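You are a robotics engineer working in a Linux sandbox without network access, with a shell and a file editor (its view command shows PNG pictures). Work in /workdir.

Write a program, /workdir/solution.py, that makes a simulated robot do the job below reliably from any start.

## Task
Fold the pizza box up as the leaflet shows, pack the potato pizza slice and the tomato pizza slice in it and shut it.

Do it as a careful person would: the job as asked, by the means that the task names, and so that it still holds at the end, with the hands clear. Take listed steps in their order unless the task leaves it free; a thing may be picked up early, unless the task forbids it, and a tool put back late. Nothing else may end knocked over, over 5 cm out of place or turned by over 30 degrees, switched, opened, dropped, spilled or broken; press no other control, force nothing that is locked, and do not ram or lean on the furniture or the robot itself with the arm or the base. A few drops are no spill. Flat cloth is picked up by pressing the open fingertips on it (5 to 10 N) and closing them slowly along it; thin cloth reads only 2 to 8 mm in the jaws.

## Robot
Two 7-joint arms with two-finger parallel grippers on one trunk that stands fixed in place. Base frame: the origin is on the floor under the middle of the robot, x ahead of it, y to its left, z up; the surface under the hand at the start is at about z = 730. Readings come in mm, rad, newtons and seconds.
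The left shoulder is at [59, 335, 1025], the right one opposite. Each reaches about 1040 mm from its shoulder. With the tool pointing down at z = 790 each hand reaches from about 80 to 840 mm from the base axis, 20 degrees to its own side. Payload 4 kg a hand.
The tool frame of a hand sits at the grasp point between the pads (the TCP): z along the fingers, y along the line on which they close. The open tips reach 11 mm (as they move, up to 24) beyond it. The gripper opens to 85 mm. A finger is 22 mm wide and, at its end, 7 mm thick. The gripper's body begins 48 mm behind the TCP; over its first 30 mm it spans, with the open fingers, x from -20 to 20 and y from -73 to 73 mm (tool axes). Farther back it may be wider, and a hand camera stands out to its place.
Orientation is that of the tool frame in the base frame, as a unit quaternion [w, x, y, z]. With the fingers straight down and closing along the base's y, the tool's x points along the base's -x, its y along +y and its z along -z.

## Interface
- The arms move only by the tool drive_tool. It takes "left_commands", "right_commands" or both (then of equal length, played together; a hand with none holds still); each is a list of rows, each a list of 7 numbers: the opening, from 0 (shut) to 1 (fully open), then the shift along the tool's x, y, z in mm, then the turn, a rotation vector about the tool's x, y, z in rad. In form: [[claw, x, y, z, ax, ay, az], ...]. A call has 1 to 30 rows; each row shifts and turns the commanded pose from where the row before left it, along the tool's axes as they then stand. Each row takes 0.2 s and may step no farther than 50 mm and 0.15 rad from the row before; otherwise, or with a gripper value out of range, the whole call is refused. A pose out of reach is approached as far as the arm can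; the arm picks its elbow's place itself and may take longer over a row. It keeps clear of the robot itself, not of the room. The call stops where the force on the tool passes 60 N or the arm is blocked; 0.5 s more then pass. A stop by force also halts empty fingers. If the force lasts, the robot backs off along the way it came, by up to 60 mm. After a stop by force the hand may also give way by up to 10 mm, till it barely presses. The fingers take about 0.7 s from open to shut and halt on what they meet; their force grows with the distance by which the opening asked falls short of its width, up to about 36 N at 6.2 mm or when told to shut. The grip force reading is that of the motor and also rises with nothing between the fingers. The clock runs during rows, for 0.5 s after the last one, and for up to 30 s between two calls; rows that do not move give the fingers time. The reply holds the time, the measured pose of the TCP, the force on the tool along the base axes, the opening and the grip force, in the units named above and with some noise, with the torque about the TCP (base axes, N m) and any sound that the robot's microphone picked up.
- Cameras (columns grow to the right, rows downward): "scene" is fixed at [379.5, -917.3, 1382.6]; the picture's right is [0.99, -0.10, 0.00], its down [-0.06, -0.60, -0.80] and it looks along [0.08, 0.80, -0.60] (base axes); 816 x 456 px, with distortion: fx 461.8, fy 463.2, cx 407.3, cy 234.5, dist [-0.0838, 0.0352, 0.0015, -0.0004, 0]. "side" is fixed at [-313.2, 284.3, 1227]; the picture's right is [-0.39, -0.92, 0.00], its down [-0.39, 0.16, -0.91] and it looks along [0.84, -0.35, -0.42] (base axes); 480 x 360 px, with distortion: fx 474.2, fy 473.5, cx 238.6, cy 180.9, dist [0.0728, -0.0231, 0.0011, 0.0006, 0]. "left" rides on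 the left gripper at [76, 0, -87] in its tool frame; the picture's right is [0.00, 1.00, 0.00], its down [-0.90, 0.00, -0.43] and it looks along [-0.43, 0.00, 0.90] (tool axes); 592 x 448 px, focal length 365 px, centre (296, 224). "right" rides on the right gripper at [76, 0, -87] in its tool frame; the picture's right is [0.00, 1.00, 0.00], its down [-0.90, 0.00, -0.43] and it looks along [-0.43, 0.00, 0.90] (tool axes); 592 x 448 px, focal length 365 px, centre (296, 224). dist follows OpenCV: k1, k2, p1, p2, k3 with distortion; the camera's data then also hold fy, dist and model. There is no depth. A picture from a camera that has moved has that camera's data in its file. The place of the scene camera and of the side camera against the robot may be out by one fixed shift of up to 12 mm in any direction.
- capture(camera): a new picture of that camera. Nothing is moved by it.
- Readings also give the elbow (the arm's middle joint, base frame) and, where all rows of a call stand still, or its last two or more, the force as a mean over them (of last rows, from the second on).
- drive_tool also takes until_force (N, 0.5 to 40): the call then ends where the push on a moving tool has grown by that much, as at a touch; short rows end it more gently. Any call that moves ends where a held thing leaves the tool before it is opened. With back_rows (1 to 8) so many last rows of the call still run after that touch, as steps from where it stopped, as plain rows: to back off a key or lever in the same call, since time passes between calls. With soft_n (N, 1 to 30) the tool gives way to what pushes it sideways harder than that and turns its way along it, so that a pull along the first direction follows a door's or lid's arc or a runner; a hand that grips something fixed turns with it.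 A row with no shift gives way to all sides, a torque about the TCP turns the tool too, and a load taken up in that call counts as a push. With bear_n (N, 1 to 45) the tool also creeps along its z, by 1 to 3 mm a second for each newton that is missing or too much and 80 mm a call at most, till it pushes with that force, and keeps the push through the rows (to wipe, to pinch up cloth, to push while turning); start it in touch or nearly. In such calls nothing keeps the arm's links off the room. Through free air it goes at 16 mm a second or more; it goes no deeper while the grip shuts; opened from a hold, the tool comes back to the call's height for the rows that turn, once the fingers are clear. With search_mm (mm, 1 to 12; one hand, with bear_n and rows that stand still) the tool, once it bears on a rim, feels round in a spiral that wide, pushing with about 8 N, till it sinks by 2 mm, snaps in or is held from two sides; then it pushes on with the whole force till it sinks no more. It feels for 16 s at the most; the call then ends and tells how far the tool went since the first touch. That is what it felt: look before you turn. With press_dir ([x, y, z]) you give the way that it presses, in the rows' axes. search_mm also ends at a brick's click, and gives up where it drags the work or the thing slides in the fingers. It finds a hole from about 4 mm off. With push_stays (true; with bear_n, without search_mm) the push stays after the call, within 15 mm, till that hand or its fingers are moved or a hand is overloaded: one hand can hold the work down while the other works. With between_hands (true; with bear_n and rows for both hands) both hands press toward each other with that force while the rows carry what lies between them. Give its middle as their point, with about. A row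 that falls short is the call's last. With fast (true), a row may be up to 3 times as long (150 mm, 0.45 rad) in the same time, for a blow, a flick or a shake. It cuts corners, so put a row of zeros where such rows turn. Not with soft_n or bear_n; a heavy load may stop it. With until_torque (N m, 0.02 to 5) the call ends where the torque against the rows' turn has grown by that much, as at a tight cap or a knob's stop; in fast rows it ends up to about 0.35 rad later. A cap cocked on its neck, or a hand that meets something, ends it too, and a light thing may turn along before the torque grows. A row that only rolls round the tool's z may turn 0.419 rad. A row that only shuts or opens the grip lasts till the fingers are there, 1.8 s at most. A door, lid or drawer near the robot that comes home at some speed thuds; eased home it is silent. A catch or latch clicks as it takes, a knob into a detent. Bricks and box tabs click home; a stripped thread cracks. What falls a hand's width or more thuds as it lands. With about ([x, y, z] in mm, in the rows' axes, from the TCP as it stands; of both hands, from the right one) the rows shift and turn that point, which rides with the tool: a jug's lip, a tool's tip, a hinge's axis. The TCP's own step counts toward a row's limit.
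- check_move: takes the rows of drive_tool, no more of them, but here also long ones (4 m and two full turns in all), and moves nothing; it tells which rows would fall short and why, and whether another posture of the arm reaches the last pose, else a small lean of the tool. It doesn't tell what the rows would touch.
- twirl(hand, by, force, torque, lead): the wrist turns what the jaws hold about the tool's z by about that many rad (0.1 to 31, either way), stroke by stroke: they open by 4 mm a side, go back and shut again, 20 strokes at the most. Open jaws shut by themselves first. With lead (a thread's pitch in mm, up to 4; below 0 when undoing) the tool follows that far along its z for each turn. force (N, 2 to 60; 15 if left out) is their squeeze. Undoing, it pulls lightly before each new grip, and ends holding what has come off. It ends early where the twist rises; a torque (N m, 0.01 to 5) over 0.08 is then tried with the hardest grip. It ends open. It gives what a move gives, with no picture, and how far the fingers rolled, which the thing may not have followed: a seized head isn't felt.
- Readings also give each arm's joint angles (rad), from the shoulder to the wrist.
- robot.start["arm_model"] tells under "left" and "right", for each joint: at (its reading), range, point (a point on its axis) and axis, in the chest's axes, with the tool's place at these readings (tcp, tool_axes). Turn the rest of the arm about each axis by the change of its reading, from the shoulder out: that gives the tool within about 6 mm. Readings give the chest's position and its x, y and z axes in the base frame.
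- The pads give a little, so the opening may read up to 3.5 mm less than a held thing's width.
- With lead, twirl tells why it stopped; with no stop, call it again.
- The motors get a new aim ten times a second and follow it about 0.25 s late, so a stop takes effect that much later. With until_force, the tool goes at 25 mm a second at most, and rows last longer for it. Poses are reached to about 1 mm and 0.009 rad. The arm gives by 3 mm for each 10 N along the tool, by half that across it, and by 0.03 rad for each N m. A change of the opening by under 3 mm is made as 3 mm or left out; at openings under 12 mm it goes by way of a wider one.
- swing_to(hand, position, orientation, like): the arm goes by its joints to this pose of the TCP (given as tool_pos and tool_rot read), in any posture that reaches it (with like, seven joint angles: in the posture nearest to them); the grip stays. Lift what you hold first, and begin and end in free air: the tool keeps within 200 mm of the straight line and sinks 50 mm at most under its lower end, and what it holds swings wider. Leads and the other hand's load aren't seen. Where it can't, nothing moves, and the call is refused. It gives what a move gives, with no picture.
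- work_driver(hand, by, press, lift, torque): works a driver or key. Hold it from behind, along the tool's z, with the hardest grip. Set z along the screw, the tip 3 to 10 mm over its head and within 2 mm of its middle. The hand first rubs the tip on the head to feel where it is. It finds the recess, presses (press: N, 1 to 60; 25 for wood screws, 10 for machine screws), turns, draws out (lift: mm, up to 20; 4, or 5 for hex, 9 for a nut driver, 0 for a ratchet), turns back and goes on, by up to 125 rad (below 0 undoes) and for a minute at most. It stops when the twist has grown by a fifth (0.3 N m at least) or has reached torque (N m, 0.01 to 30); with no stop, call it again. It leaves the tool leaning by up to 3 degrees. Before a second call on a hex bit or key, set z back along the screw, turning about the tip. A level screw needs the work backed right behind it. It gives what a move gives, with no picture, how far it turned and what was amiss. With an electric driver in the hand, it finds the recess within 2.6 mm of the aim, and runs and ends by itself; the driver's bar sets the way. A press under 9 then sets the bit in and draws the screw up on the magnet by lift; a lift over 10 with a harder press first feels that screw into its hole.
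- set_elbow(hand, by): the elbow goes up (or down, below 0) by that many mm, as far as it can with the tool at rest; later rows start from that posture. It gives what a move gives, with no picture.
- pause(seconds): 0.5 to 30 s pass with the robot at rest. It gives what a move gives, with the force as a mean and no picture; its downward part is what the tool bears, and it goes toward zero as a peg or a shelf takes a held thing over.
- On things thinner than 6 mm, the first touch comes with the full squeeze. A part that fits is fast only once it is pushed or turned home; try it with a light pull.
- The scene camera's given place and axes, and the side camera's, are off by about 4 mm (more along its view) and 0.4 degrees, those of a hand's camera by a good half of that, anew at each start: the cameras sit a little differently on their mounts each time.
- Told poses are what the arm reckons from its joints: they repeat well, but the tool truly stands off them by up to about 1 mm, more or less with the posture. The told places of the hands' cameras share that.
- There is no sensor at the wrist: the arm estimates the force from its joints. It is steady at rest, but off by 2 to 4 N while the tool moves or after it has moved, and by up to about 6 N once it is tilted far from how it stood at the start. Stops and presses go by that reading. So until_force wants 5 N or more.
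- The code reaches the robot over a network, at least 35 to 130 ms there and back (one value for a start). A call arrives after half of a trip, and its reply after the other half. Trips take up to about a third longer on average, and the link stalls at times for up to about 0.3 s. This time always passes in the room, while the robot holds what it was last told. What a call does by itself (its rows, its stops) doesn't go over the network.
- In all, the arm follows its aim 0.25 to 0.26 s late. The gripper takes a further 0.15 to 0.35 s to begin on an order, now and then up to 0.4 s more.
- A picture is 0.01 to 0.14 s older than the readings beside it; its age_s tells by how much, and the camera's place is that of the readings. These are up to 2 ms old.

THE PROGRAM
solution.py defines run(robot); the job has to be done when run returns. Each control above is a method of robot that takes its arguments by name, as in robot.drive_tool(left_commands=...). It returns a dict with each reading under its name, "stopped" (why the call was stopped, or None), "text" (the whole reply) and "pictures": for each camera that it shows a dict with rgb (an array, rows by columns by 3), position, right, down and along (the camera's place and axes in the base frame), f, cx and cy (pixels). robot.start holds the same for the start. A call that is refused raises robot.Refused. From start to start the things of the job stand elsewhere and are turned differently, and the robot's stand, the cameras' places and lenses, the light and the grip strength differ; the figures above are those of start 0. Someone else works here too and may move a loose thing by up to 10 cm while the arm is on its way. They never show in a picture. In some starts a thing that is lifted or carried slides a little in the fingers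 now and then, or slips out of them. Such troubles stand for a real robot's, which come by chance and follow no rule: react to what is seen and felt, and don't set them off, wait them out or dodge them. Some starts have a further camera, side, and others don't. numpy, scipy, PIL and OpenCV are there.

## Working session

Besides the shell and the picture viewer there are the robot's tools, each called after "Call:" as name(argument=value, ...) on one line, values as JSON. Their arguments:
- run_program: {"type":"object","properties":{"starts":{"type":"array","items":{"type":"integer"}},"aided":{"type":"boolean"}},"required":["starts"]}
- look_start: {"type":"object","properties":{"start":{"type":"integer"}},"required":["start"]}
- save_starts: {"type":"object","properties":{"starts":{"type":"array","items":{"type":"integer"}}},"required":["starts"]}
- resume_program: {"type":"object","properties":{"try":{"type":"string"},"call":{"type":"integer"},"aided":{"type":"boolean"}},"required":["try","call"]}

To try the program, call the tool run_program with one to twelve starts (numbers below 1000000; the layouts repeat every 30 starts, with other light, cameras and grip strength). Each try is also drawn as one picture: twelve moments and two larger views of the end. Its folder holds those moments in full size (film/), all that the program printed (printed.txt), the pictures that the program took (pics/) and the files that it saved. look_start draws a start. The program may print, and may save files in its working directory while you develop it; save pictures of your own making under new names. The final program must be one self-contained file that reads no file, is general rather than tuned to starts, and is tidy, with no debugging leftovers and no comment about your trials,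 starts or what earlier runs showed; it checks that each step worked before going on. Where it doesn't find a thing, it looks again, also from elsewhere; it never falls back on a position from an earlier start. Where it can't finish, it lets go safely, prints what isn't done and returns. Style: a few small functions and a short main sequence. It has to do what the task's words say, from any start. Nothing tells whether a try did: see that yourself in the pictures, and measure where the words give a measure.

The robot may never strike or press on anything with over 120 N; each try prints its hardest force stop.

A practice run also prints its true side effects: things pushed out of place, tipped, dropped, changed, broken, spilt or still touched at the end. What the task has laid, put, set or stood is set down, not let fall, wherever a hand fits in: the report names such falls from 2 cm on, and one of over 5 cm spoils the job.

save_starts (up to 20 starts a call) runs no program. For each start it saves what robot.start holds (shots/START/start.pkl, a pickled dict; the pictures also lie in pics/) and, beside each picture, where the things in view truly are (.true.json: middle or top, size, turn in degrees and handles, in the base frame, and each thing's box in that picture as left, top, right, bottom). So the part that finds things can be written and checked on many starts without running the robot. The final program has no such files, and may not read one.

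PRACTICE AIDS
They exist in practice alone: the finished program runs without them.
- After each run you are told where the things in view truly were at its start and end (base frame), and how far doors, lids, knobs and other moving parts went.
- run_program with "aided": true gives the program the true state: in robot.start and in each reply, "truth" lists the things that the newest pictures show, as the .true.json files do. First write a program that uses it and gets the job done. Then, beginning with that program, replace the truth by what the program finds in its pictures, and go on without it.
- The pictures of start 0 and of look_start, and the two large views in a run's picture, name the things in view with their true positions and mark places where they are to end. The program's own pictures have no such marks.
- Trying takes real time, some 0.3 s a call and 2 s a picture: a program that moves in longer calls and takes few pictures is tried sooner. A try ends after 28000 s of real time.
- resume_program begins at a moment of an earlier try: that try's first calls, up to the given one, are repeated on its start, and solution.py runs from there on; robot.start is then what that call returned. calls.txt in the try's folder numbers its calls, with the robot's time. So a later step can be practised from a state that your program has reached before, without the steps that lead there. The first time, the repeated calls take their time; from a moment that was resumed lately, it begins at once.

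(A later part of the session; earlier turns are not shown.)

Call:
run_program(starts=[62,65,71,75,76,77,78,79,80,81,82,69], aided=true)

```text
start 62: the program ran to its end; ended at 615 s after 290 calls; force stops 0; side effects: none; picture: runs/066_start62/film.png
truly, at the start (base frame, mm): pizza box middle [411.0, -180.0, 731.0], turned -156.0 degrees; potato pizza slice middle [416.0, 159.0, 754.0], turned 61.0 degrees; pizza box inside top [412.0, -181.0, 733.0], turned -156.0 degrees; tomato pizza slice middle [462.0, 236.0, 754.0], turned 56.0 degrees; small serving board middle [439.0, 198.0, 736.0], turned 59.0 degrees; pizza box left side middle [513.0, -134.0, 731.0], turned to 0.0 degrees (shut 90.0, open 0.0); pizza box left back ear middle [561.0, -240.0, 731.0], turned to 0.0 degrees (shut 90.0, open 0.0); pizza box back wall middle [459.0, -286.0, 731.0], turned to -0.0 degrees (shut 90.0, open 0.0); pizza box leaflet middle [758.0, -177.0, 863.0], turned -75.0 degrees; pizza box left front ear middle [464.0, -27.0, 731.0], turned to -0.0 degrees (shut 90.0, open 0.0); pizza box left lid wing middle [599.0, -349.0, 731.0], turned to 0.0 degrees (shut 90.0, open 0.0); pizza box lid middle [505.0, -388.0, 731.0], turned to 0.0 degrees (shut 90.0, open 0.0); pizza box front wall middle [363.0, -73.0, 731.0], turned to -0.0 degrees (shut 90.0, open 0.0); pizza box right side middle [309.0, -226.0, 731.0], turned to 0.0 degrees (shut 90.0, open 0.0); pizza box right back ear middle [357.0, -332.0, 731.0], turned to 0.0 degrees (shut 90.0, open 0.0); pizza box inner wall middle [340.0, -22.0, 731.0], turned to 0.0 degrees (shut 90.0, open 0.0)
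truly, at the end (base frame, mm): pizza box middle [433.0, -208.0, 731.0], turned 178.0 degrees; potato pizza slice middle [399.0, -210.0, 745.0], turned 178.0 degrees; pizza box inside top [433.0, -210.0, 733.0], turned 178.0 degrees; tomato pizza slice middle [468.0, -215.0, 745.0], turned 178.0 degrees; pizza box wall top middle [436.0, -120.0, 782.0], turned to 86.7 degrees (shut 90.0, open 0.0); pizza box front wall middle [436.0, -117.0, 757.0], turned to 89.5 degrees (shut 90.0, open 0.0); pizza box inner wall middle [436.0, -124.0, 757.0], turned to 92.8 degrees (shut 90.0, open 0.0); pizza box lid flap middle [436.0, -128.0, 754.0], turned to 84.8 degrees (shut 90.0, open 0.0); pizza box left front ear middle [494.0, -122.0, 757.0], turned to 89.6 degrees (shut 90.0, open 0.0); pizza box right front ear middle [379.0, -118.0, 757.0], turned to 89.6 degrees (shut 90.0, open 0.0); pizza box lid middle [433.0, -215.0, 778.0], turned to 94.6 degrees (shut 90.0, open 0.0); pizza box left lid wing middle [515.0, -216.0, 759.0], turned to 87.9 degrees (shut 90.0, open 0.0); pizza box right lid wing middle [350.0, -210.0, 759.0], turned to 87.9 degrees (shut 90.0, open 0.0); pizza box left side middle [520.0, -212.0, 757.0], turned to 89.6 degrees (shut 90.0, open 0.0); pizza box right side middle [346.0, -205.0, 757.0], turned to 89.6 degrees (shut 90.0, open 0.0); pizza box back wall middle [430.0, -301.0, 757.0], turned to 87.6 degrees (shut 90.0, open 0.0)
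truly, parts that move: pizza box left side turns from 90 (shut) to 0 (open) degrees: 0 at the start, 0 to 142 on the way, 89.6 at the end; pizza box left back ear turns from 90 (shut) to 0 (open) degrees: 0 at the start, -14.8 to 162.9 on the way, 89.6 at the end; pizza box back wall turns from 90 (shut) to 0 (open) degrees: -0 at the start, -1.3 to 90.5 on the way, 87.6 at the end; pizza box left front ear turns from 90 (shut) to 0 (open) degrees: -0 at the start, -14.8 to 163.9 on the way, 89.6 at the end; pizza box left lid wing turns from 90 (shut) to 0 (open) degrees: 0 at the start, -0.2 to 143.8 on the way, 87.9 at the end; pizza box lid turns from 90 (shut) to 0 (open) degrees: 0 at the start, -0.2 to 94.6 on the way, 94.6 at the end; pizza box front wall turns from 90 (shut) to 0 (open) degrees: -0 at the start, -0.3 to 93 on the way, 89.5 at the end; pizza box right side turns from 90 (shut) to 0 (open) degrees: 0 at the start, 0 to 142.7 on the way, 89.6 at the end

start 65: the program ran to its end; ended at 659 s after 312 calls; force stops 1, the hardest at 60 N; side effects: none; picture: runs/066_start65/film.png
truly, at the start (base frame, mm): pizza box middle [438.0, -254.0, 731.0], turned 144.0 degrees; potato pizza slice middle [558.0, 90.0, 754.0], turned -56.0 degrees; pizza box inside top [437.0, -255.0, 733.0], turned 144.0 degrees; tomato pizza slice middle [606.0, 14.0, 754.0], turned -61.0 degrees; pizza box left side middle [529.0, -319.0, 731.0], turned to -0.0 degrees (shut 90.0, open 0.0); pizza box left back ear middle [461.0, -413.0, 731.0], turned to 0.0 degrees (shut 90.0, open 0.0); pizza box back wall middle [370.0, -349.0, 731.0], turned to -0.0 degrees (shut 90.0, open 0.0); pizza box left front ear middle [597.0, -223.0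, 731.0], turned to -0.0 degrees (shut 90.0, open 0.0); pizza box front wall middle [506.0, -159.0, 731.0], turned to -0.0 degrees (shut 90.0, open 0.0); pizza box wall top middle [522.0, -136.0, 731.0], turned to -0.0 degrees (shut 90.0, open 0.0); pizza box left lid wing middle [386.0, -502.0, 731.0], turned to 0.0 degrees (shut 90.0, open 0.0); pizza box right side middle [347.0, -189.0, 731.0], turned to 0.0 degrees (shut 90.0, open 0.0); pizza box lid middle [305.0, -440.0, 731.0], turned to 0.0 degrees (shut 90.0, open 0.0); pizza box right back ear middle [279.0, -284.0, 731.0], turned to 0.0 degrees (shut 90.0, open 0.0); pizza box inner wall middle [538.0, -113.0, 731.0], turned to 0.0 degrees (shut 90.0, open 0.0); pizza box leaflet middle [803.0, -300.0, 863.0], turned -88.0 degrees
truly, at the end (base frame, mm): pizza box middle [417.0, -246.0, 731.0], turned 174.0 degrees; potato pizza slice middle [383.0, -246.0, 745.0], turned -7.0 degrees; pizza box inside top [417.0, -248.0, 733.0], turned 174.0 degrees; tomato pizza slice middle [452.0, -253.0, 745.0], turned -7.0 degrees; pizza box wall top middle [427.0, -159.0, 782.0], turned to 86.6 degrees (shut 90.0, open 0.0); pizza box front wall middle [427.0, -155.0, 757.0], turned to 89.4 degrees (shut 90.0, open 0.0); pizza box inner wall middle [426.0, -162.0, 757.0], turned to 92.7 degrees (shut 90.0, open 0.0); pizza box lid flap middle [426.0, -167.0, 754.0], turned to 85.0 degrees (shut 90.0, open 0.0); pizza box left front ear middle [484.0, -165.0, 757.0], turned to 89.6 degrees (shut 90.0, open 0.0); pizza box right front ear middle [370.0, -152.0, 757.0], turned to 89.6 degrees (shut 90.0, open 0.0); pizza box lid middle [416.0, -254.0, 778.0], turned to 94.6 degrees (shut 90.0, open 0.0); pizza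 box left lid wing middle [499.0, -260.0, 759.0], turned to 87.9 degrees (shut 90.0, open 0.0); pizza box right lid wing middle [334.0, -242.0, 759.0], turned to 87.9 degrees (shut 90.0, open 0.0); pizza box left side middle [503.0, -256.0, 757.0], turned to 89.6 degrees (shut 90.0, open 0.0); pizza box right side middle [331.0, -237.0, 757.0], turned to 89.6 degrees (shut 90.0, open 0.0); pizza box back wall middle [406.0, -339.0, 757.0], turned to 87.6 degrees (shut 90.0, open 0.0)
truly, parts that move: pizza box left side turns from 90 (shut) to 0 (open) degrees: -0 at the start, -0 to 142.9 on the way, 89.6 at the end; pizza box left back ear turns from 90 (shut) to 0 (open) degrees: 0 at the start, -17.3 to 162.5 on the way, 89.6 at the end; pizza box back wall turns from 90 (shut) to 0 (open) degrees: -0 at the start, -1.6 to 90.5 on the way, 87.6 at the end; pizza box left front ear turns from 90 (shut) to 0 (open) degrees: -0 at the start, -17.3 to 162.9 on the way, 89.6 at the end; pizza box front wall turns from 90 (shut) to 0 (open) degrees: -0 at the start, -0.4 to 90.7 on the way, 89.4 at the end; pizza box wall top turns from 90 (shut) to 0 (open) degrees: -0 at the start, -0.7 to 90.5 on the way, 86.6 at the end; pizza box left lid wing turns from 90 (shut) to 0 (open) degrees: 0 at the start, 0 to 143.7 on the way, 87.9 at the end; pizza box right side turns from 90 (shut) to 0 (open) degrees: 0 at the start, 0 to 143.2 on the way, 89.6 at the end

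start 71: the program ran to its end; ended at 651 s after 297 calls; force stops 0; side effects: none; picture: runs/066_start71/film.png
truly, at the start (base frame, mm): pizza box middle [505.0, 9.0, 731.0], turned 139.0 degrees; potato pizza slice middle [655.0, 275.0, 754.0], turned 163.0 degrees; pizza box inside top [504.0, 8.0, 733.0], turned 139.0 degrees; tomato pizza slice middle [570.0, 303.0, 754.0], turned 158.0 degrees; pizza box back wall middle [428.0, -79.0, 731.0], turned to -0.0 degrees (shut 90.0, open 0.0); pizza box left back ear middle [513.0, -151.0, 731.0], turned to 0.0 degrees (shut 90.0, open 0.0); pizza box right back ear middle [345.0, -5.0, 731.0], turned to 0.0 degrees (shut 90.0, open 0.0); pizza box left side middle [589.0, -64.0, 731.0], turned to -0.0 degrees (shut 90.0, open 0.0); pizza box right side middle [421.0, 83.0, 731.0], turned to 0.0 degrees (shut 90.0, open 0.0); pizza box lid middle [355.0, -163.0, 731.0], turned to 0.0 degrees (shut 90.0, open 0.0); small serving board middle [613.0, 289.0, 736.0], turned 161.0 degrees; pizza box left lid wing middle [430.0, -232.0, 731.0], turned to 0.0 degrees (shut 90.0, open 0.0); pizza box right lid wing middle [276.0, -99.0, 731.0], turned to 0.0 degrees (shut 90.0, open 0.0); pizza box front wall middle [582.0, 98.0, 731.0], turned to -0.0 degrees (shut 90.0, open 0.0); pizza box left front ear middle [666.0, 25.0, 731.0], turned to -0.0 degrees (shut 90.0, open 0.0); pizza box wall top middle [600.0, 119.0, 731.0], turned to -0.0 degrees (shut 90.0, open 0.0)
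truly, at the end (base frame, mm): pizza box middle [440.0, -173.0, 731.0], turned 177.0 degrees; potato pizza slice middle [405.0, -171.0, 745.0], turned 177.0 degrees; pizza box inside top [440.0, -175.0, 733.0], turned 177.0 degrees; tomato pizza slice middle [476.0, -180.0, 745.0], turned 178.0 degrees; pizza box wall top middle [444.0, -85.0, 782.0], turned to 78.0 degrees (shut 90.0, open 0.0); pizza box inner wall middle [444.0, -89.0, 758.0], turned to 101.1 degrees (shut 90.0, open 0.0); pizza box front wall middle [444.0, -81.0, 757.0], turned to 89.6 degrees (shut 90.0, open 0.0); pizza box lid flap middle [444.0, -93.0, 754.0], turned to 85.5 degrees (shut 90.0, open 0.0); pizza box left front ear middle [501.0, -87.0, 757.0], turned to 89.6 degrees (shut 90.0, open 0.0); pizza box right front ear middle [387.0, -82.0, 757.0], turned to 89.6 degrees (shut 90.0, open 0.0); pizza box lid middle [440.0, -180.0, 778.0], turned to 94.3 degrees (shut 90.0, open 0.0); pizza box left lid wing middle [522.0, -181.0, 759.0], turned to 87.9 degrees (shut 90.0, open 0.0); pizza box right lid wing middle [357.0, -174.0, 759.0], turned to 87.9 degrees (shut 90.0, open 0.0); pizza box left side middle [527.0, -177.0, 757.0], turned to 89.6 degrees (shut 90.0, open 0.0); pizza box right side middle [353.0, -169.0, 757.0], turned to 89.6 degrees (shut 90.0, open 0.0); pizza box back wall middle [436.0, -266.0, 757.0], turned to 87.8 degrees (shut 90.0, open 0.0)
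truly, parts that move: pizza box back wall turns from 90 (shut) to 0 (open) degrees: -0 at the start, -1.8 to 90.5 on the way, 87.8 at the end; pizza box left back ear turns from 90 (shut) to 0 (open) degrees: 0 at the start, -13.7 to 161 on the way, 90.1 at the end; pizza box right back ear turns from 90 (shut) to 0 (open) degrees: 0 at the start, -14.1 to 164 on the way, 90.1 at the end; pizza box left side turns from 90 (shut) to 0 (open) degrees: -0 at the start, -0 to 141.5 on the way, 89.6 at the end; pizza box right side turns from 90 (shut) to 0 (open) degrees: 0 at the start, 0 to 141.6 on the way, 89.6 at the end; pizza box lid turns from 90 (shut) to 0 (open) degrees: 0 at the start, -0.8 to 94.3 on the way, 94.3 at the end; pizza box left lid wing turns from 90 (shut) to 0 (open) degrees: 0 at the start, 0 to 146.8 on the way, 87.9 at the end; pizza box right lid wing turns from 90 (shut) to 0 (open) degrees: 0 at the start, 0 to 145.7 on the way, 87.9 at the end

start 75: the program ran to its end; ended at 607 s after 282 calls; force stops 0; side effects: none; picture: runs/066_start75/film.png
truly, at the start (base frame, mm): pizza box middle [394.0, -208.0, 731.0], turned 176.0 degrees; potato pizza slice middle [379.0, 197.0, 754.0], turned -126.0 degrees; pizza box inside top [393.0, -209.0, 733.0], turned 176.0 degrees; tomato pizza slice middle [323.0, 127.0, 754.0], turned -131.0 degrees; pizza box leaflet middle [701.0, -255.0, 863.0], turned -75.0 degrees; pizza box left back ear middle [498.0, -331.0, 731.0], turned to 0.0 degrees (shut 90.0, open 0.0); pizza box left side middle [505.0, -215.0, 731.0], turned to 0.0 degrees (shut 90.0, open 0.0); pizza box inner wall middle [404.0, -35.0, 731.0], turned to 0.0 degrees (shut 90.0, open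 0.0); pizza box left front ear middle [512.0, -97.0, 731.0], turned to -0.0 degrees (shut 90.0, open 0.0); pizza box left lid wing middle [481.0, -445.0, 731.0], turned to 0.0 degrees (shut 90.0, open 0.0); small serving board middle [351.0, 162.0, 736.0], turned -128.0 degrees; pizza box back wall middle [386.0, -324.0, 731.0], turned to -0.0 degrees (shut 90.0, open 0.0); pizza box wall top middle [402.0, -63.0, 731.0], turned to -0.0 degrees (shut 90.0, open 0.0); pizza box front wall middle [401.0, -91.0, 731.0], turned to -0.0 degrees (shut 90.0, open 0.0); pizza box lid middle [380.0, -436.0, 731.0], turned to 0.0 degrees (shut 90.0, open 0.0); pizza box right back ear middle [275.0, -317.0, 731.0], turned to 0.0 degrees (shut 90.0, open 0.0)
truly, at the end (base frame, mm): pizza box middle [399.0, -276.0, 731.0], turned 175.0 degrees; potato pizza slice middle [364.0, -277.0, 745.0], turned -5.0 degrees; pizza box inside top [399.0, -277.0, 733.0], turned 175.0 degrees; tomato pizza slice middle [434.0, -283.0, 745.0], turned -5.0 degrees; pizza box wall top middle [407.0, -188.0, 782.0], turned to 87.2 degrees (shut 90.0, open 0.0); pizza box front wall middle [408.0, -184.0, 757.0], turned to 89.4 degrees (shut 90.0, open 0.0); pizza box inner wall middle [407.0, -191.0, 757.0], turned to 92.2 degrees (shut 90.0, open 0.0); pizza box lid flap middle [406.0, -196.0, 755.0], turned to 85.1 degrees (shut 90.0, open 0.0); pizza box left front ear middle [464.0, -193.0, 757.0], turned to 89.6 degrees (shut 90.0, open 0.0); pizza box right front ear middle [350.0, -182.0, 757.0], turned to 89.6 degrees (shut 90.0, open 0.0); pizza box lid middle [398.0, -283.0, 779.0], turned to 94.3 degrees (shut 90.0, open 0.0); pizza box left lid wing middle [481.0, -288.0, 759.0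], turned to 87.9 degrees (shut 90.0, open 0.0); pizza box left side middle [485.0, -284.0, 757.0], turned to 89.6 degrees (shut 90.0, open 0.0); pizza box right lid wing middle [316.0, -272.0, 759.0], turned to 87.9 degrees (shut 90.0, open 0.0); pizza box right side middle [312.0, -267.0, 757.0], turned to 89.6 degrees (shut 90.0, open 0.0); pizza box back wall middle [390.0, -368.0, 757.0], turned to 87.6 degrees (shut 90.0, open 0.0)
truly, parts that move: pizza box left back ear turns from 90 (shut) to 0 (open) degrees: 0 at the start, -14.5 to 161.6 on the way, 89.6 at the end; pizza box left side turns from 90 (shut) to 0 (open) degrees: 0 at the start, 0 to 141.9 on the way, 89.6 at the end; pizza box inner wall turns from 90 (shut) to 0 (open) degrees: 0 at the start, 0 to 151.2 on the way, 92.2 at the end; pizza box left front ear turns from 90 (shut) to 0 (open) degrees: -0 at the start, -14.5 to 159.7 on the way, 89.6 at the end; pizza box left lid wing turns from 90 (shut) to 0 (open) degrees: 0 at the start, 0 to 144 on the way, 87.9 at the end; pizza box back wall turns from 90 (shut) to 0 (open) degrees: -0 at the start, -1.4 to 90.5 on the way, 87.6 at the end; pizza box wall top turns from 90 (shut) to 0 (open) degrees: -0 at the start, -1 to 90.3 on the way, 87.2 at the end; pizza box front wall turns from 90 (shut) to 0 (open) degrees: -0 at the start, -0.3 to 90.7 on the way, 89.4 at the end

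start 76: the program ran to its end; ended at 610 s after 286 calls; force stops 0; side effects: none; picture: runs/066_start76/film.png
truly, at the start (base frame, mm): pizza box middle [359.0, -224.0, 731.0], turned -157.0 degrees; potato pizza slice middle [598.0, 166.0, 754.0], turned 168.0 degrees; pizza box inside top [359.0, -226.0, 733.0], turned -157.0 degrees; tomato pizza slice middle [511.0, 188.0, 754.0], turned 163.0 degrees; pizza box left back ear middle [507.0, -287.0, 731.0], turned to 0.0 degrees (shut 90.0, open 0.0); pizza box leaflet middle [726.0, -257.0, 863.0], turned -98.0 degrees; pizza box left lid wing middle [544.0, -397.0, 731.0], turned to 0.0 degrees (shut 90.0, open 0.0); pizza box back wall middle [405.0, -331.0, 731.0], turned to -0.0 degrees (shut 90.0, open 0.0); pizza box lid middle [449.0, -434.0, 731.0], turned to 0.0 degrees (shut 90.0, open 0.0); pizza box left side middle [461.0, -180.0, 731.0], turned to 0.0 degrees (shut 90.0, open 0.0); small serving board middle [554.0, 177.0, 736.0], turned 166.0 degrees; pizza box lid flap middle [491.0, -532.0, 731.0], turned to 0.0 degrees (shut 90.0, open 0.0); pizza box right back ear middle [302.0, -375.0, 731.0], turned to 0.0 degrees (shut 90.0, open 0.0); pizza box right lid wing middle [357.0, -477.0, 731.0], turned to 0.0 degrees (shut 90.0, open 0.0); pizza box left front ear middle [415.0, -72.0, 731.0], turned to -0.0 degrees (shut 90.0, open 0.0); pizza box right side middle [256.0, -268.0, 731.0], turned to 0.0 degrees (shut 90.0, open 0.0)
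truly, at the end (base frame, mm): pizza box middle [416.0, -238.0, 731.0], turned 177.0 degrees; potato pizza slice middle [381.0, -240.0, 745.0], turned 177.0 degrees; pizza box inside top [416.0, -240.0, 733.0], turned 177.0 degrees; tomato pizza slice middle [451.0, -242.0, 745.0], turned 177.0 degrees; pizza box wall top middle [421.0, -150.0, 782.0], turned to 86.2 degrees (shut 90.0, open 0.0); pizza box front wall middle [421.0, -147.0, 757.0], turned to 89.5 degrees (shut 90.0, open 0.0); pizza box inner wall middle [421.0, -154.0, 757.0], turned to 93.3 degrees (shut 90.0, open 0.0); pizza box lid flap middle [420.0, -158.0, 755.0], turned to 85.0 degrees (shut 90.0, open 0.0); pizza box left front ear middle [478.0, -153.0, 757.0], turned to 89.6 degrees (shut 90.0, open 0.0); pizza box right front ear middle [364.0, -147.0, 757.0], turned to 89.6 degrees (shut 90.0, open 0.0); pizza box lid middle [416.0, -245.0, 779.0], turned to 94.3 degrees (shut 90.0, open 0.0); pizza box left lid wing middle [499.0, -247.0, 759.0], turned to 87.9 degrees (shut 90.0, open 0.0); pizza box right lid wing middle [333.0, -239.0, 759.0], turned to 87.9 degrees (shut 90.0, open 0.0); pizza box left side middle [503.0, -243.0, 757.0], turned to 89.6 degrees (shut 90.0, open 0.0); pizza box right side middle [330.0, -234.0, 757.0], turned to 89.6 degrees (shut 90.0, open 0.0); pizza box back wall middle [412.0, -331.0, 757.0], turned to 87.6 degrees (shut 90.0, open 0.0)
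truly, parts that move: pizza box left back ear turns from 90 (shut) to 0 (open) degrees: 0 at the start, -16.3 to 164.4 on the way, 89.6 at the end; pizza box left lid wing turns from 90 (shut) to 0 (open) degrees: 0 at the start, -0.1 to 146 on the way, 87.9 at the end; pizza box back wall turns from 90 (shut) to 0 (open) degrees: -0 at the start, -1.2 to 90.5 on the way, 87.6 at the end; pizza box lid turns from 90 (shut) to 0 (open) degrees: 0 at the start, -0.3 to 94.3 on the way, 94.3 at the end; pizza box left side turns from 90 (shut) to 0 (open) degrees: 0 at the start, 0 to 142.5 on the way, 89.6 at the end; pizza box lid flap turns from 90 (shut) to 0 (open) degrees: 0 at the start, -34.8 to 108.4 on the way, 85 at the end; pizza box right back ear turns from 90 (shut) to 0 (open) degrees: 0 at the start, -16.8 to 161.2 on the way, 89.6 at the end; pizza box right lid wing turns from 90 (shut) to 0 (open) degrees: 0 at the start, -0.1 to 145.1 on the way, 87.9 at the end

start 77: the program ran to its end; ended at 660 s after 312 calls; force stops 0; side effects: none; picture: runs/066_start77/film.png
truly, at the start (base frame, mm): pizza box middle [422.0, -81.0, 731.0], turned 165.0 degrees; potato pizza slice middle [474.0, 309.0, 754.0], turned -158.0 degrees; pizza box inside top [422.0, -83.0, 733.0], turned 165.0 degrees; tomato pizza slice middle [390.0, 278.0, 754.0], turned -163.0 degrees; small serving board middle [432.0, 293.0, 736.0], turned -160.0 degrees; pizza box back wall middle [392.0, -194.0, 731.0], turned to -0.0 degrees (shut 90.0, open 0.0); pizza box left side middle [530.0, -110.0, 731.0], turned to 0.0 degrees (shut 90.0, open 0.0); pizza box left back ear middle [500.0, -222.0, 731.0], turned to 0.0 degrees (shut 90.0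, open 0.0); pizza box leaflet middle [703.0, -110.0, 863.0], turned -86.0 degrees; pizza box inner wall middle [466.0, 86.0, 731.0], turned to 0.0 degrees (shut 90.0, open 0.0); pizza box right side middle [314.0, -53.0, 731.0], turned to 0.0 degrees (shut 90.0, open 0.0); pizza box front wall middle [452.0, 32.0, 731.0], turned to -0.0 degrees (shut 90.0, open 0.0); pizza box right back ear middle [285.0, -165.0, 731.0], turned to 0.0 degrees (shut 90.0, open 0.0); pizza box left front ear middle [560.0, 4.0, 731.0], turned to -0.0 degrees (shut 90.0, open 0.0); pizza box wall top middle [459.0, 59.0, 731.0], turned to -0.0 degrees (shut 90.0, open 0.0); pizza box lid middle [364.0, -302.0, 731.0], turned to 0.0 degrees (shut 90.0, open 0.0)
truly, at the end (base frame, mm): pizza box middle [436.0, -207.0, 731.0], turned 173.0 degrees; potato pizza slice middle [402.0, -203.0, 745.0], turned 172.0 degrees; pizza box inside top [436.0, -209.0, 733.0], turned 173.0 degrees; tomato pizza slice middle [471.0, -215.0, 745.0], turned 174.0 degrees; pizza box wall top middle [446.0, -119.0, 782.0], turned to 84.6 degrees (shut 90.0, open 0.0); pizza box inner wall middle [445.0, -123.0, 757.0], turned to 94.7 degrees (shut 90.0, open 0.0); pizza box front wall middle [446.0, -116.0, 757.0], turned to 89.5 degrees (shut 90.0, open 0.0); pizza box lid flap middle [445.0, -127.0, 755.0], turned to 85.3 degrees (shut 90.0, open 0.0); pizza box left front ear middle [503.0, -126.0, 757.0], turned to 89.6 degrees (shut 90.0, open 0.0); pizza box right front ear middle [389.0, -113.0, 757.0], turned to 89.6 degrees (shut 90.0, open 0.0); pizza box lid middle [435.0, -214.0, 779.0], turned to 94.2 degrees (shut 90.0, open 0.0); pizza box left lid wing middle [517.0, -221.0, 759.0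], turned to 87.9 degrees (shut 90.0, open 0.0); pizza box right lid wing middle [353.0, -202.0, 759.0], turned to 87.9 degrees (shut 90.0, open 0.0); pizza box left side middle [522.0, -217.0, 757.0], turned to 89.6 degrees (shut 90.0, open 0.0); pizza box right side middle [350.0, -197.0, 757.0], turned to 89.6 degrees (shut 90.0, open 0.0); pizza box back wall middle [425.0, -299.0, 757.0], turned to 87.6 degrees (shut 90.0, open 0.0)
truly, parts that move: pizza box back wall turns from 90 (shut) to 0 (open) degrees: -0 at the start, -2 to 90.5 on the way, 87.6 at the end; pizza box left side turns from 90 (shut) to 0 (open) degrees: 0 at the start, 0 to 141.6 on the way, 89.6 at the end; pizza box left back ear turns from 90 (shut) to 0 (open) degrees: 0 at the start, -13.7 to 163.8 on the way, 89.7 at the end; pizza box inner wall turns from 90 (shut) to 0 (open) degrees: 0 at the start, 0 to 152.5 on the way, 94.7 at the end; pizza box right side turns from 90 (shut) to 0 (open) degrees: 0 at the start, 0 to 144.1 on the way, 89.6 at the end; pizza box front wall turns from 90 (shut) to 0 (open) degrees: -0 at the start, -0.4 to 90.6 on the way, 89.5 at the end; pizza box right back ear turns from 90 (shut) to 0 (open) degrees: 0 at the start, -20.2 to 161 on the way, 89.7 at the end; pizza box left front ear turns from 90 (shut) to 0 (open) degrees: -0 at the start, -13.8 to 163.2 on the way, 89.6 at the end

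start 78: the program ran to its end; ended at 579 s after 260 calls; force stops 0; side effects: none; picture: runs/066_start78/film.png
truly, at the start (base frame, mm): pizza box middle [440.0, -202.0, 731.0], turned 153.0 degrees; potato pizza slice middle [494.0, 188.0, 754.0], turned -118.0 degrees; pizza box inside top [439.0, -204.0, 733.0], turned 153.0 degrees; tomato pizza slice middle [449.0, 110.0, 754.0], turned -123.0 degrees; small serving board middle [472.0, 149.0, 736.0], turned -120.0 degrees; pizza box left side middle [540.0, -253.0, 731.0], turned to 0.0 degrees (shut 90.0, open 0.0); pizza box left back ear middle [487.0, -356.0, 731.0], turned to 0.0 degrees (shut 90.0, open 0.0); pizza box back wall middle [387.0, -307.0, 731.0], turned to -0.0 degrees (shut 90.0, open 0.0); pizza box left front ear middle [592.0, -147.0, 731.0], turned to -0.0 degrees (shut 90.0, open 0.0); pizza box front wall middle [492.0, -98.0, 731.0], turned to -0.0 degrees (shut 90.0, open 0.0); pizza box leaflet middle [742.0, -213.0, 863.0], turned -111.0 degrees; pizza box right side middle [340.0, -152.0, 731.0], turned to 0.0 degrees (shut 90.0, open 0.0); pizza box wall top middle [505.0, -73.0, 731.0], turned to -0.0 degrees (shut 90.0, open 0.0); pizza box right back ear middle [288.0, -256.0, 731.0], turned to 0.0 degrees (shut 90.0, open 0.0); pizza box inner wall middle [517.0, -48.0, 731.0], turned to 0.0 degrees (shut 90.0, open 0.0); pizza box left lid wing middle [427.0, -455.0, 731.0], turned to 0.0 degrees (shut 90.0, open 0.0)
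truly, at the end (base frame, mm): pizza box middle [441.0, -217.0, 731.0], turned 172.0 degrees; potato pizza slice middle [494.0, 188.0, 754.0], turned -118.0 degrees; pizza box inside top [441.0, -218.0, 733.0], turned 172.0 degrees; tomato pizza slice middle [449.0, 110.0, 754.0], turned -123.0 degrees; pizza box wall top middle [453.0, -129.0, 782.0], turned to 88.9 degrees (shut 90.0, open 0.0); pizza box front wall middle [454.0, -126.0, 757.0], turned to 89.4 degrees (shut 90.0, open 0.0); pizza box inner wall middle [453.0, -133.0, 757.0], turned to 90.3 degrees (shut 90.0, open 0.0); pizza box right front ear middle [396.0, -121.0, 757.0], turned to 89.6 degrees (shut 90.0, open 0.0); pizza box left front ear middle [510.0, -137.0, 757.0], turned to 89.6 degrees (shut 90.0, open 0.0); pizza box right side middle [355.0, -205.0, 757.0], turned to 89.2 degrees (shut 90.0, open 0.0); pizza box left side middle [527.0, -228.0, 757.0], turned to 89.2 degrees (shut 90.0, open 0.0); pizza box lid flap middle [403.0, -494.0, 869.0], turned to 58.5 degrees (shut 90.0, open 0.0); pizza box right back ear middle [371.0, -297.0, 757.0], turned to 88.4 degrees (shut 90.0, open 0.0); pizza box left back ear middle [487.0, -313.0, 757.0], turned to 88.0 degrees (shut 90.0, open 0.0); pizza box back wall middle [426.0, -330.0, 742.0], turned to 24.5 degrees (shut 90.0, open 0.0); pizza box leaflet middle [742.0, -213.0, 863.0], turned -111.0 degrees
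truly, parts that move: pizza box left side turns from 90 (shut) to 0 (open) degrees: 0 at the start, 0 to 142.5 on the way, 89.2 at the end; pizza box left back ear turns from 90 (shut) to 0 (open) degrees: 0 at the start, -16.5 to 161.6 on the way, 88 at the end; pizza box back wall turns from 90 (shut) to 0 (open) degrees: -0 at the start, -1.4 to 90.5 on the way, 24.5 at the end; pizza box left front ear turns from 90 (shut) to 0 (open) degrees: -0 at the start, -16.5 to 160.5 on the way, 89.6 at the end; pizza box front wall turns from 90 (shut) to 0 (open) degrees: -0 at the start, -0.2 to 90.7 on the way, 89.4 at the end; pizza box right side turns from 90 (shut) to 0 (open) degrees: 0 at the start, 0 to 143.9 on the way, 89.2 at the end; pizza box wall top turns from 90 (shut) to 0 (open) degrees: -0 at the start, -1 to 91.5 on the way, 88.9 at the end; pizza box right back ear turns from 90 (shut) to 0 (open) degrees: 0 at the start, -19.5 to 161.9 on the way, 88.4 at the end
Stopped: a slice does not stay in the box. Not done: pack the potato slice, pack the tomato slice, shut the box.

start 79: the program ran to its end; ended at 618 s after 279 calls; force stops 0; side effects: none; picture: runs/066_start79/film.png
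truly, at the start (base frame, mm): pizza box middle [390.0, -151.0, 731.0], turned 172.0 degrees; potato pizza slice middle [475.0, 126.0, 754.0], turned 112.0 degrees; pizza box inside top [390.0, -152.0, 733.0], turned 172.0 degrees; tomato pizza slice middle [444.0, 211.0, 754.0], turned 107.0 degrees; pizza box left side middle [501.0, -167.0, 731.0], turned to 0.0 degrees (shut 90.0, open 0.0); pizza box leaflet middle [658.0, -316.0, 863.0], turned -84.0 degrees; small serving board middle [459.0, 168.0, 736.0], turned 110.0 degrees; pizza box left back ear middle [484.0, -282.0, 731.0], turned to 0.0 degrees (shut 90.0, open 0.0); pizza box back wall middle [373.0, -266.0, 731.0], turned to -0.0 degrees (shut 90.0, open 0.0); pizza box left front ear middle [518.0, -51.0, 731.0], turned to -0.0 degrees (shut 90.0, open 0.0); pizza box front wall middle [407.0, -35.0, 731.0], turned to -0.0 degrees (shut 90.0, open 0.0); pizza box left lid wing middle [457.0, -394.0, 731.0], turned to 0.0 degrees (shut 90.0, open 0.0); pizza box wall top middle [411.0, -7.0, 731.0], turned to -0.0 degrees (shut 90.0, open 0.0); pizza box inner wall middle [415.0, 21.0, 731.0], turned to 0.0 degrees (shut 90.0, open 0.0); pizza box lid middle [357.0, -376.0, 731.0], turned to 0.0 degrees (shut 90.0, open 0.0); pizza box right side middle [280.0, -134.0, 731.0], turned to 0.0 degrees (shut 90.0, open 0.0)
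truly, at the end (base frame, mm): pizza box middle [378.0, -308.0, 731.0], turned 176.0 degrees; potato pizza slice middle [343.0, -310.0, 745.0], turned 176.0 degrees; pizza box inside top [377.0, -310.0, 733.0], turned 176.0 degrees; tomato pizza slice middle [413.0, -315.0, 745.0], turned 176.0 degrees; pizza box wall top middle [384.0, -220.0, 782.0], turned to 86.6 degrees (shut 90.0, open 0.0); pizza box front wall middle [384.0, -216.0, 757.0], turned to 89.4 degrees (shut 90.0, open 0.0); pizza box inner wall middle [384.0, -224.0, 757.0], turned to 92.7 degrees (shut 90.0, open 0.0); pizza box lid flap middle [383.0, -228.0, 754.0], turned to 85.0 degrees (shut 90.0, open 0.0); pizza box right front ear middle [327.0, -216.0, 757.0], turned to 89.6 degrees (shut 90.0, open 0.0); pizza box left front ear middle [441.0, -224.0, 757.0], turned to 89.6 degrees (shut 90.0, open 0.0); pizza box lid middle [377.0, -315.0, 778.0], turned to 94.6 degrees (shut 90.0, open 0.0); pizza box right lid wing middle [295.0, -307.0, 759.0], turned to 87.9 degrees (shut 90.0, open 0.0); pizza box left lid wing middle [460.0, -319.0, 759.0], turned to 87.9 degrees (shut 90.0, open 0.0); pizza box right side middle [291.0, -302.0, 757.0], turned to 89.6 degrees (shut 90.0, open 0.0); pizza box left side middle [464.0, -314.0, 757.0], turned to 89.6 degrees (shut 90.0, open 0.0); pizza box back wall middle [371.0, -400.0, 757.0], turned to 87.6 degrees (shut 90.0, open 0.0)
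truly, parts that move: pizza box left side turns from 90 (shut) to 0 (open) degrees: 0 at the start, 0 to 142.3 on the way, 89.6 at the end; pizza box left back ear turns from 90 (shut) to 0 (open) degrees: 0 at the start, -15.4 to 164.9 on the way, 89.6 at the end; pizza box back wall turns from 90 (shut) to 0 (open) degrees: -0 at the start, -0.9 to 90.6 on the way, 87.6 at the end; pizza box left front ear turns from 90 (shut) to 0 (open) degrees: -0 at the start, -15.5 to 160 on the way, 89.6 at the end; pizza box front wall turns from 90 (shut) to 0 (open) degrees: -0 at the start, -0.3 to 90.6 on the way, 89.4 at the end; pizza box left lid wing turns from 90 (shut) to 0 (open) degrees: 0 at the start, 0 to 145.9 on the way, 87.9 at the end; pizza box wall top turns from 90 (shut) to 0 (open) degrees: -0 at the start, -0.6 to 90.4 on the way, 86.6 at the end; pizza box inner wall turns from 90 (shut) to 0 (open) degrees: 0 at the start, 0 to 151.1 on the way, 92.7 at the end

start 80: the program ran to its end; ended at 651 s after 299 calls; force stops 0; side effects: none; picture: runs/066_start80/film.png
truly, at the start (base frame, mm): pizza box middle [463.0, -88.0, 731.0], turned -167.0 degrees; potato pizza slice middle [658.0, 297.0, 754.0], turned -146.0 degrees; pizza box inside top [463.0, -90.0, 733.0], turned -167.0 degrees; tomato pizza slice middle [582.0, 248.0, 754.0], turned -151.0 degrees; small serving board middle [620.0, 272.0, 736.0], turned -148.0 degrees; pizza box left front ear middle [546.0, 51.0, 731.0], turned to -0.0 degrees (shut 90.0, open 0.0); pizza box inner wall middle [425.0, 80.0, 731.0], turned to 0.0 degrees (shut 90.0, open 0.0); pizza box wall top middle [431.0, 53.0, 731.0], turned to -0.0 degrees (shut 90.0,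 open 0.0); pizza box right side middle [354.0, -113.0, 731.0], turned to 0.0 degrees (shut 90.0, open 0.0); pizza box front wall middle [437.0, 26.0, 731.0], turned to -0.0 degrees (shut 90.0, open 0.0); pizza box back wall middle [489.0, -202.0, 731.0], turned to -0.0 degrees (shut 90.0, open 0.0); pizza box right back ear middle [380.0, -226.0, 731.0], turned to 0.0 degrees (shut 90.0, open 0.0); pizza box left side middle [572.0, -64.0, 731.0], turned to 0.0 degrees (shut 90.0, open 0.0); pizza box left back ear middle [598.0, -177.0, 731.0], turned to 0.0 degrees (shut 90.0, open 0.0); pizza box right front ear middle [328.0, 2.0, 731.0], turned to -0.0 degrees (shut 90.0, open 0.0); pizza box lid middle [514.0, -311.0, 731.0], turned to 0.0 degrees (shut 90.0, open 0.0)
truly, at the end (base frame, mm): pizza box middle [434.0, -172.0, 731.0], turned 180.0 degrees; potato pizza slice middle [400.0, -175.0, 745.0], turned -2.0 degrees; pizza box inside top [434.0, -173.0, 733.0], turned 180.0 degrees; tomato pizza slice middle [470.0, -178.0, 745.0], turned 0.0 degrees; pizza box wall top middle [434.0, -83.0, 782.0], turned to 83.5 degrees (shut 90.0, open 0.0); pizza box inner wall middle [434.0, -87.0, 758.0], turned to 95.7 degrees (shut 90.0, open 0.0); pizza box front wall middle [434.0, -80.0, 757.0], turned to 89.5 degrees (shut 90.0, open 0.0); pizza box lid flap middle [434.0, -91.0, 754.0], turned to 85.3 degrees (shut 90.0, open 0.0); pizza box left front ear middle [492.0, -83.0, 757.0], turned to 89.6 degrees (shut 90.0, open 0.0); pizza box right front ear middle [377.0, -83.0, 757.0], turned to 89.6 degrees (shut 90.0, open 0.0); pizza box lid middle [434.0, -179.0, 778.0], turned to 94.5 degrees (shut 90.0, open 0.0); pizza box left lid wing middle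 [517.0, -176.0, 759.0], turned to 87.9 degrees (shut 90.0, open 0.0); pizza box left side middle [521.0, -172.0, 757.0], turned to 89.6 degrees (shut 90.0, open 0.0); pizza box right lid wing middle [351.0, -176.0, 759.0], turned to 87.9 degrees (shut 90.0, open 0.0); pizza box right side middle [347.0, -171.0, 757.0], turned to 89.6 degrees (shut 90.0, open 0.0); pizza box back wall middle [434.0, -264.0, 757.0], turned to 87.7 degrees (shut 90.0, open 0.0)
truly, parts that move: pizza box left front ear turns from 90 (shut) to 0 (open) degrees: -0 at the start, -13.4 to 161.1 on the way, 89.6 at the end; pizza box inner wall turns from 90 (shut) to 0 (open) degrees: 0 at the start, 0 to 152.7 on the way, 95.7 at the end; pizza box wall top turns from 90 (shut) to 0 (open) degrees: -0 at the start, -1.1 to 85.6 on the way, 83.5 at the end; pizza box right side turns from 90 (shut) to 0 (open) degrees: 0 at the start, 0 to 142.5 on the way, 89.6 at the end; pizza box front wall turns from 90 (shut) to 0 (open) degrees: -0 at the start, -0.2 to 91 on the way, 89.5 at the end; pizza box back wall turns from 90 (shut) to 0 (open) degrees: -0 at the start, -1.8 to 90.5 on the way, 87.7 at the end; pizza box right back ear turns from 90 (shut) to 0 (open) degrees: 0 at the start, -16.5 to 164 on the way, 89.8 at the end; pizza box left side turns from 90 (shut) to 0 (open) degrees: 0 at the start, 0 to 141.3 on the way, 89.6 at the end

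start 81: the program ran to its end; ended at 583 s after 261 calls; force stops 0; side effects: none; picture: runs/066_start81/film.png
truly, at the start (base frame, mm): pizza box middle [520.0, -71.0, 731.0], turned 154.0 degrees; potato pizza slice middle [639.0, 263.0, 754.0], turned -162.0 degrees; pizza box inside top [519.0, -73.0, 733.0], turned 154.0 degrees; tomato pizza slice middle [553.0, 238.0, 754.0], turned -167.0 degrees; pizza box left side middle [620.0, -120.0, 731.0], turned to 0.0 degrees (shut 90.0, open 0.0); pizza box back wall middle [469.0, -176.0, 731.0], turned to -0.0 degrees (shut 90.0, open 0.0); pizza box left back ear middle [569.0, -225.0, 731.0], turned to 0.0 degrees (shut 90.0, open 0.0); small serving board middle [596.0, 251.0, 736.0], turned -164.0 degrees; pizza box right side middle [420.0, -22.0, 731.0], turned to 0.0 degrees (shut 90.0, open 0.0); pizza box front wall middle [571.0, 34.0, 731.0], turned to -0.0 degrees (shut 90.0, open 0.0); pizza box right back ear middle [369.0, -127.0, 731.0], turned to 0.0 degrees (shut 90.0, open 0.0); pizza box left front ear middle [672.0, -15.0, 731.0], turned to -0.0 degrees (shut 90.0, open 0.0); pizza box wall top middle [584.0, 59.0, 731.0], turned to -0.0 degrees (shut 90.0, open 0.0); pizza box right front ear middle [472.0, 83.0, 731.0], turned to -0.0 degrees (shut 90.0, open 0.0); pizza box lid middle [420.0, -276.0, 731.0], turned to 0.0 degrees (shut 90.0, open 0.0); pizza box inner wall middle [596.0, 84.0, 731.0], turned to 0.0 degrees (shut 90.0, open 0.0)
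truly, at the end (base frame, mm): pizza box middle [440.0, -168.0, 731.0], turned 178.0 degrees; potato pizza slice middle [639.0, 263.0, 754.0], turned -162.0 degrees; pizza box inside top [440.0, -170.0, 733.0], turned 178.0 degrees; tomato pizza slice middle [553.0, 238.0, 754.0], turned -167.0 degrees; pizza box wall top middle [443.0, -80.0, 782.0], turned to 82.8 degrees (shut 90.0, open 0.0); pizza box inner wall middle [443.0, -84.0, 758.0], turned to 96.3 degrees (shut 90.0, open 0.0); pizza box front wall middle [444.0, -77.0, 757.0], turned to 89.5 degrees (shut 90.0, open 0.0); pizza box left front ear middle [501.0, -82.0, 757.0], turned to 89.6 degrees (shut 90.0, open 0.0); pizza box right front ear middle [386.0, -78.0, 757.0], turned to 89.6 degrees (shut 90.0, open 0.0); pizza box left side middle [527.0, -171.0, 757.0], turned to 88.8 degrees (shut 90.0, open 0.0); pizza box right side middle [353.0, -165.0, 757.0], turned to 88.8 degrees (shut 90.0, open 0.0); pizza box lid flap middle [431.0, -429.0, 891.0], turned to 59.6 degrees (shut 90.0, open 0.0); pizza box left back ear middle [496.0, -260.0, 757.0], turned to 87.7 degrees (shut 90.0, open 0.0); pizza box right back ear middle [378.0, -256.0, 757.0], turned to 87.4 degrees (shut 90.0, open 0.0); pizza box back wall middle [436.0, -282.0, 743.0], turned to 27.9 degrees (shut 90.0, open 0.0); pizza box left lid wing middle [517.0, -361.0, 830.0], turned to 87.1 degrees (shut 90.0, open 0.0)
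truly, parts that move: pizza box left side turns from 90 (shut) to 0 (open) degrees: 0 at the start, 0 to 141.2 on the way, 88.8 at the end; pizza box back wall turns from 90 (shut) to 0 (open) degrees: -0 at the start, -1.4 to 90.5 on the way, 27.9 at the end; pizza box left back ear turns from 90 (shut) to 0 (open) degrees: 0 at the start, -13.1 to 161.1 on the way, 87.7 at the end; pizza box right side turns from 90 (shut) to 0 (open) degrees: 0 at the start, 0 to 142.1 on the way, 88.8 at the end; pizza box front wall turns from 90 (shut) to 0 (open) degrees: -0 at the start, -0.2 to 92 on the way, 89.5 at the end; pizza box right back ear turns from 90 (shut) to 0 (open) degrees: 0 at the start, -15.1 to 160.5 on the way, 87.4 at the end; pizza box left front ear turns from 90 (shut) to 0 (open) degrees: -0 at the start, -13.1 to 160.4 on the way, 89.6 at the end; pizza box wall top turns from 90 (shut) to 0 (open) degrees: -0 at the start, -0.9 to 84.6 on the way, 82.8 at the end
Stopped: a slice does not stay in the box. Not done: pack the potato slice, pack the tomato slice, shut the box.

start 82: the program ran to its end; ended at 612 s after 289 calls; force stops 0; side effects: none; picture: runs/066_start82/film.png
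truly, at the start (base frame, mm): pizza box middle [500.0, -177.0, 731.0], turned 171.0 degrees; potato pizza slice middle [652.0, 134.0, 754.0], turned -168.0 degrees; pizza box inside top [500.0, -179.0, 733.0], turned 171.0 degrees; tomato pizza slice middle [563.0, 118.0, 754.0], turned -173.0 degrees; pizza box back wall middle [482.0, -292.0, 731.0], turned to -0.0 degrees (shut 90.0, open 0.0); pizza box left back ear middle [592.0, -309.0, 731.0], turned to 0.0 degrees (shut 90.0, open 0.0); pizza box lid middle [464.0, -403.0, 731.0], turned to 0.0 degrees (shut 90.0, open 0.0); pizza box right back ear middle [372.0, -275.0, 731.0], turned to 0.0 degrees (shut 90.0, open 0.0); pizza box left side middle [610.0, -194.0, 731.0], turned to 0.0 degrees (shut 90.0, open 0.0); pizza box left lid wing middle [564.0, -422.0, 731.0], turned to 0.0 degrees (shut 90.0, open 0.0); pizza box right lid wing middle [364.0, -390.0, 731.0], turned to 0.0 degrees (shut 90.0, open 0.0); pizza box right side middle [390.0, -160.0, 731.0], turned to 0.0 degrees (shut 90.0, open 0.0); small serving board middle [608.0, 126.0, 736.0], turned -170.0 degrees; pizza box leaflet middle [800.0, -304.0, 863.0], turned -83.0 degrees; pizza box lid flap middle [448.0, -508.0, 731.0], turned to 0.0 degrees (shut 90.0, open 0.0); pizza box front wall middle [518.0, -62.0, 731.0], turned to -0.0 degrees (shut 90.0, open 0.0)
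truly, at the end (base frame, mm): pizza box middle [443.0, -175.0, 731.0], turned 177.0 degrees; potato pizza slice middle [409.0, -178.0, 745.0], turned 178.0 degrees; pizza box inside top [443.0, -176.0, 733.0], turned 177.0 degrees; tomato pizza slice middle [479.0, -180.0, 745.0], turned 177.0 degrees; pizza box wall top middle [447.0, -86.0, 782.0], turned to 82.4 degrees (shut 90.0, open 0.0); pizza box inner wall middle [447.0, -90.0, 758.0], turned to 96.8 degrees (shut 90.0, open 0.0); pizza box front wall middle [447.0, -83.0, 757.0], turned to 89.5 degrees (shut 90.0, open 0.0); pizza box lid flap middle [447.0, -94.0, 756.0], turned to 85.5 degrees (shut 90.0, open 0.0); pizza box left front ear middle [505.0, -89.0, 757.0], turned to 89.6 degrees (shut 90.0, open 0.0); pizza box right front ear middle [390.0, -84.0, 757.0], turned to 89.6 degrees (shut 90.0, open 0.0); pizza box lid middle [443.0, -182.0, 779.0], turned to 94.1 degrees (shut 90.0, open 0.0); pizza box left lid wing middle [526.0, -183.0, 759.0], turned to 87.9 degrees (shut 90.0, open 0.0); pizza box right lid wing middle [360.0, -175.0, 759.0], turned to 87.9 degrees (shut 90.0, open 0.0); pizza box left side middle [530.0, -178.0, 757.0], turned to 89.5 degrees (shut 90.0, open 0.0); pizza box right side middle [357.0, -171.0, 757.0], turned to 89.5 degrees (shut 90.0, open 0.0); pizza box back wall middle [439.0, -267.0, 757.0], turned to 87.6 degrees (shut 90.0, open 0.0)
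truly, parts that move: pizza box back wall turns from 90 (shut) to 0 (open) degrees: -0 at the start, -1.8 to 90.5 on the way, 87.6 at the end; pizza box left back ear turns from 90 (shut) to 0 (open) degrees: 0 at the start, -17.1 to 161.7 on the way, 89.5 at the end; pizza box lid turns from 90 (shut) to 0 (open) degrees: 0 at the start, -0.2 to 94.1 on the way, 94.1 at the end; pizza box right back ear turns from 90 (shut) to 0 (open) degrees: 0 at the start, -18 to 163.7 on the way, 89.5 at the end; pizza box left side turns from 90 (shut) to 0 (open) degrees: 0 at the start, 0 to 142.8 on the way, 89.5 at the end; pizza box left lid wing turns from 90 (shut) to 0 (open) degrees: 0 at the start, 0 to 142.2 on the way, 87.9 at the end; pizza box right lid wing turns from 90 (shut) to 0 (open) degrees: 0 at the start, 0 to 143.2 on the way, 87.9 at the end; pizza box right side turns from 90 (shut) to 0 (open) degrees: 0 at the start, 0 to 143.2 on the way, 89.5 at the end

start 69: the program ran to its end; ended at 718 s after 299 calls; force stops 2, the hardest at 60 N; side effects: none; picture: runs/066_start69/film.png
truly, at the start (base frame, mm): pizza box middle [538.0, -248.0, 731.0], turned 144.0 degrees; potato pizza slice middle [588.0, 201.0, 754.0], turned -124.0 degrees; pizza box inside top [537.0, -249.0, 733.0], turned 144.0 degrees; tomato pizza slice middle [535.0, 128.0, 754.0], turned -129.0 degrees; pizza box left back ear middle [560.0, -407.0, 731.0], turned to 0.0 degrees (shut 90.0, open 0.0); pizza box back wall middle [470.0, -342.0, 731.0], turned to -0.0 degrees (shut 90.0, open 0.0); pizza box left side middle [629.0, -313.0, 731.0], turned to -0.0 degrees (shut 90.0, open 0.0); pizza box left lid wing middle [484.0, -495.0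, 731.0], turned to 0.0 degrees (shut 90.0, open 0.0); small serving board middle [562.0, 164.0, 736.0], turned -126.0 degrees; pizza box lid middle [404.0, -432.0, 731.0], turned to -0.0 degrees (shut 90.0, open 0.0); pizza box right back ear middle [380.0, -276.0, 731.0], turned to 0.0 degrees (shut 90.0, open 0.0); pizza box right front ear middle [517.0, -87.0, 731.0], turned to -0.0 degrees (shut 90.0, open 0.0); pizza box right lid wing middle [320.0, -375.0, 731.0], turned to 0.0 degrees (shut 90.0, open 0.0); pizza box right side middle [448.0, -182.0, 731.0], turned to 0.0 degrees (shut 90.0, open 0.0); pizza box left front ear middle [698.0, -218.0, 731.0], turned to -0.0 degrees (shut 90.0, open 0.0); pizza box lid flap middle [341.0, -518.0, 731.0], turned to 0.0 degrees (shut 90.0, open 0.0)
truly, at the end (base frame, mm): pizza box middle [498.0, -209.0, 731.0], turned 174.0 degrees; potato pizza slice middle [588.0, 201.0, 754.0], turned -124.0 degrees; pizza box inside top [498.0, -211.0, 733.0], turned 174.0 degrees; tomato pizza slice middle [535.0, 128.0, 754.0], turned -129.0 degrees; pizza box wall top middle [507.0, -121.0, 782.0], turned to 87.1 degrees (shut 90.0, open 0.0); pizza box front wall middle [507.0, -118.0, 757.0], turned to 89.4 degrees (shut 90.0, open 0.0); pizza box inner wall middle [506.0, -125.0, 757.0], turned to 92.1 degrees (shut 90.0, open 0.0); pizza box right front ear middle [449.0, -116.0, 757.0], turned to 89.6 degrees (shut 90.0, open 0.0); pizza box left front ear middle [564.0, -127.0, 757.0], turned to 89.6 degrees (shut 90.0, open 0.0); pizza box right side middle [411.0, -201.0, 757.0], turned to 89.1 degrees (shut 90.0, open 0.0); pizza box left side middle [584.0, -218.0, 757.0], turned to 89.1 degrees (shut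 90.0, open 0.0); pizza box right back ear middle [430.0, -292.0, 757.0], turned to 88.1 degrees (shut 90.0, open 0.0); pizza box left back ear middle [547.0, -303.0, 757.0], turned to 90.0 degrees (shut 90.0, open 0.0); pizza box lid flap middle [467.0, -510.0, 850.0], turned to -25.1 degrees (shut 90.0, open 0.0); pizza box back wall middle [486.0, -324.0, 741.0], turned to 23.1 degrees (shut 90.0, open 0.0); pizza box right lid wing middle [394.0, -402.0, 817.0], turned to 85.4 degrees (shut 90.0, open 0.0)
truly, parts that move: pizza box left back ear turns from 90 (shut) to 0 (open) degrees: 0 at the start, -12.2 to 166.4 on the way, 90 at the end; pizza box back wall turns from 90 (shut) to 0 (open) degrees: -0 at the start, -0.9 to 90.5 on the way, 23.1 at the end; pizza box left side turns from 90 (shut) to 0 (open) degrees: -0 at the start, -0 to 140.8 on the way, 89.1 at the end; pizza box left lid wing turns from 90 (shut) to 0 (open) degrees: 0 at the start, -0.1 to 146.8 on the way, 87.1 at the end; pizza box lid turns from 90 (shut) to 0 (open) degrees: -0 at the start, -0.2 to 43.2 on the way, 10.7 at the end; pizza box right back ear turns from 90 (shut) to 0 (open) degrees: 0 at the start, -12.6 to 162.5 on the way, 88.1 at the end; pizza box right front ear turns from 90 (shut) to 0 (open) degrees: -0 at the start, -12.6 to 160.3 on the way, 89.6 at the end; pizza box right lid wing turns from 90 (shut) to 0 (open) degrees: 0 at the start, 0 to 145.8 on the way, 85.4 at the end
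Stopped: a wing of the lid is not folded. Not done: fold the lid, pack the potato slice, pack the tomato slice, shut the box.
```

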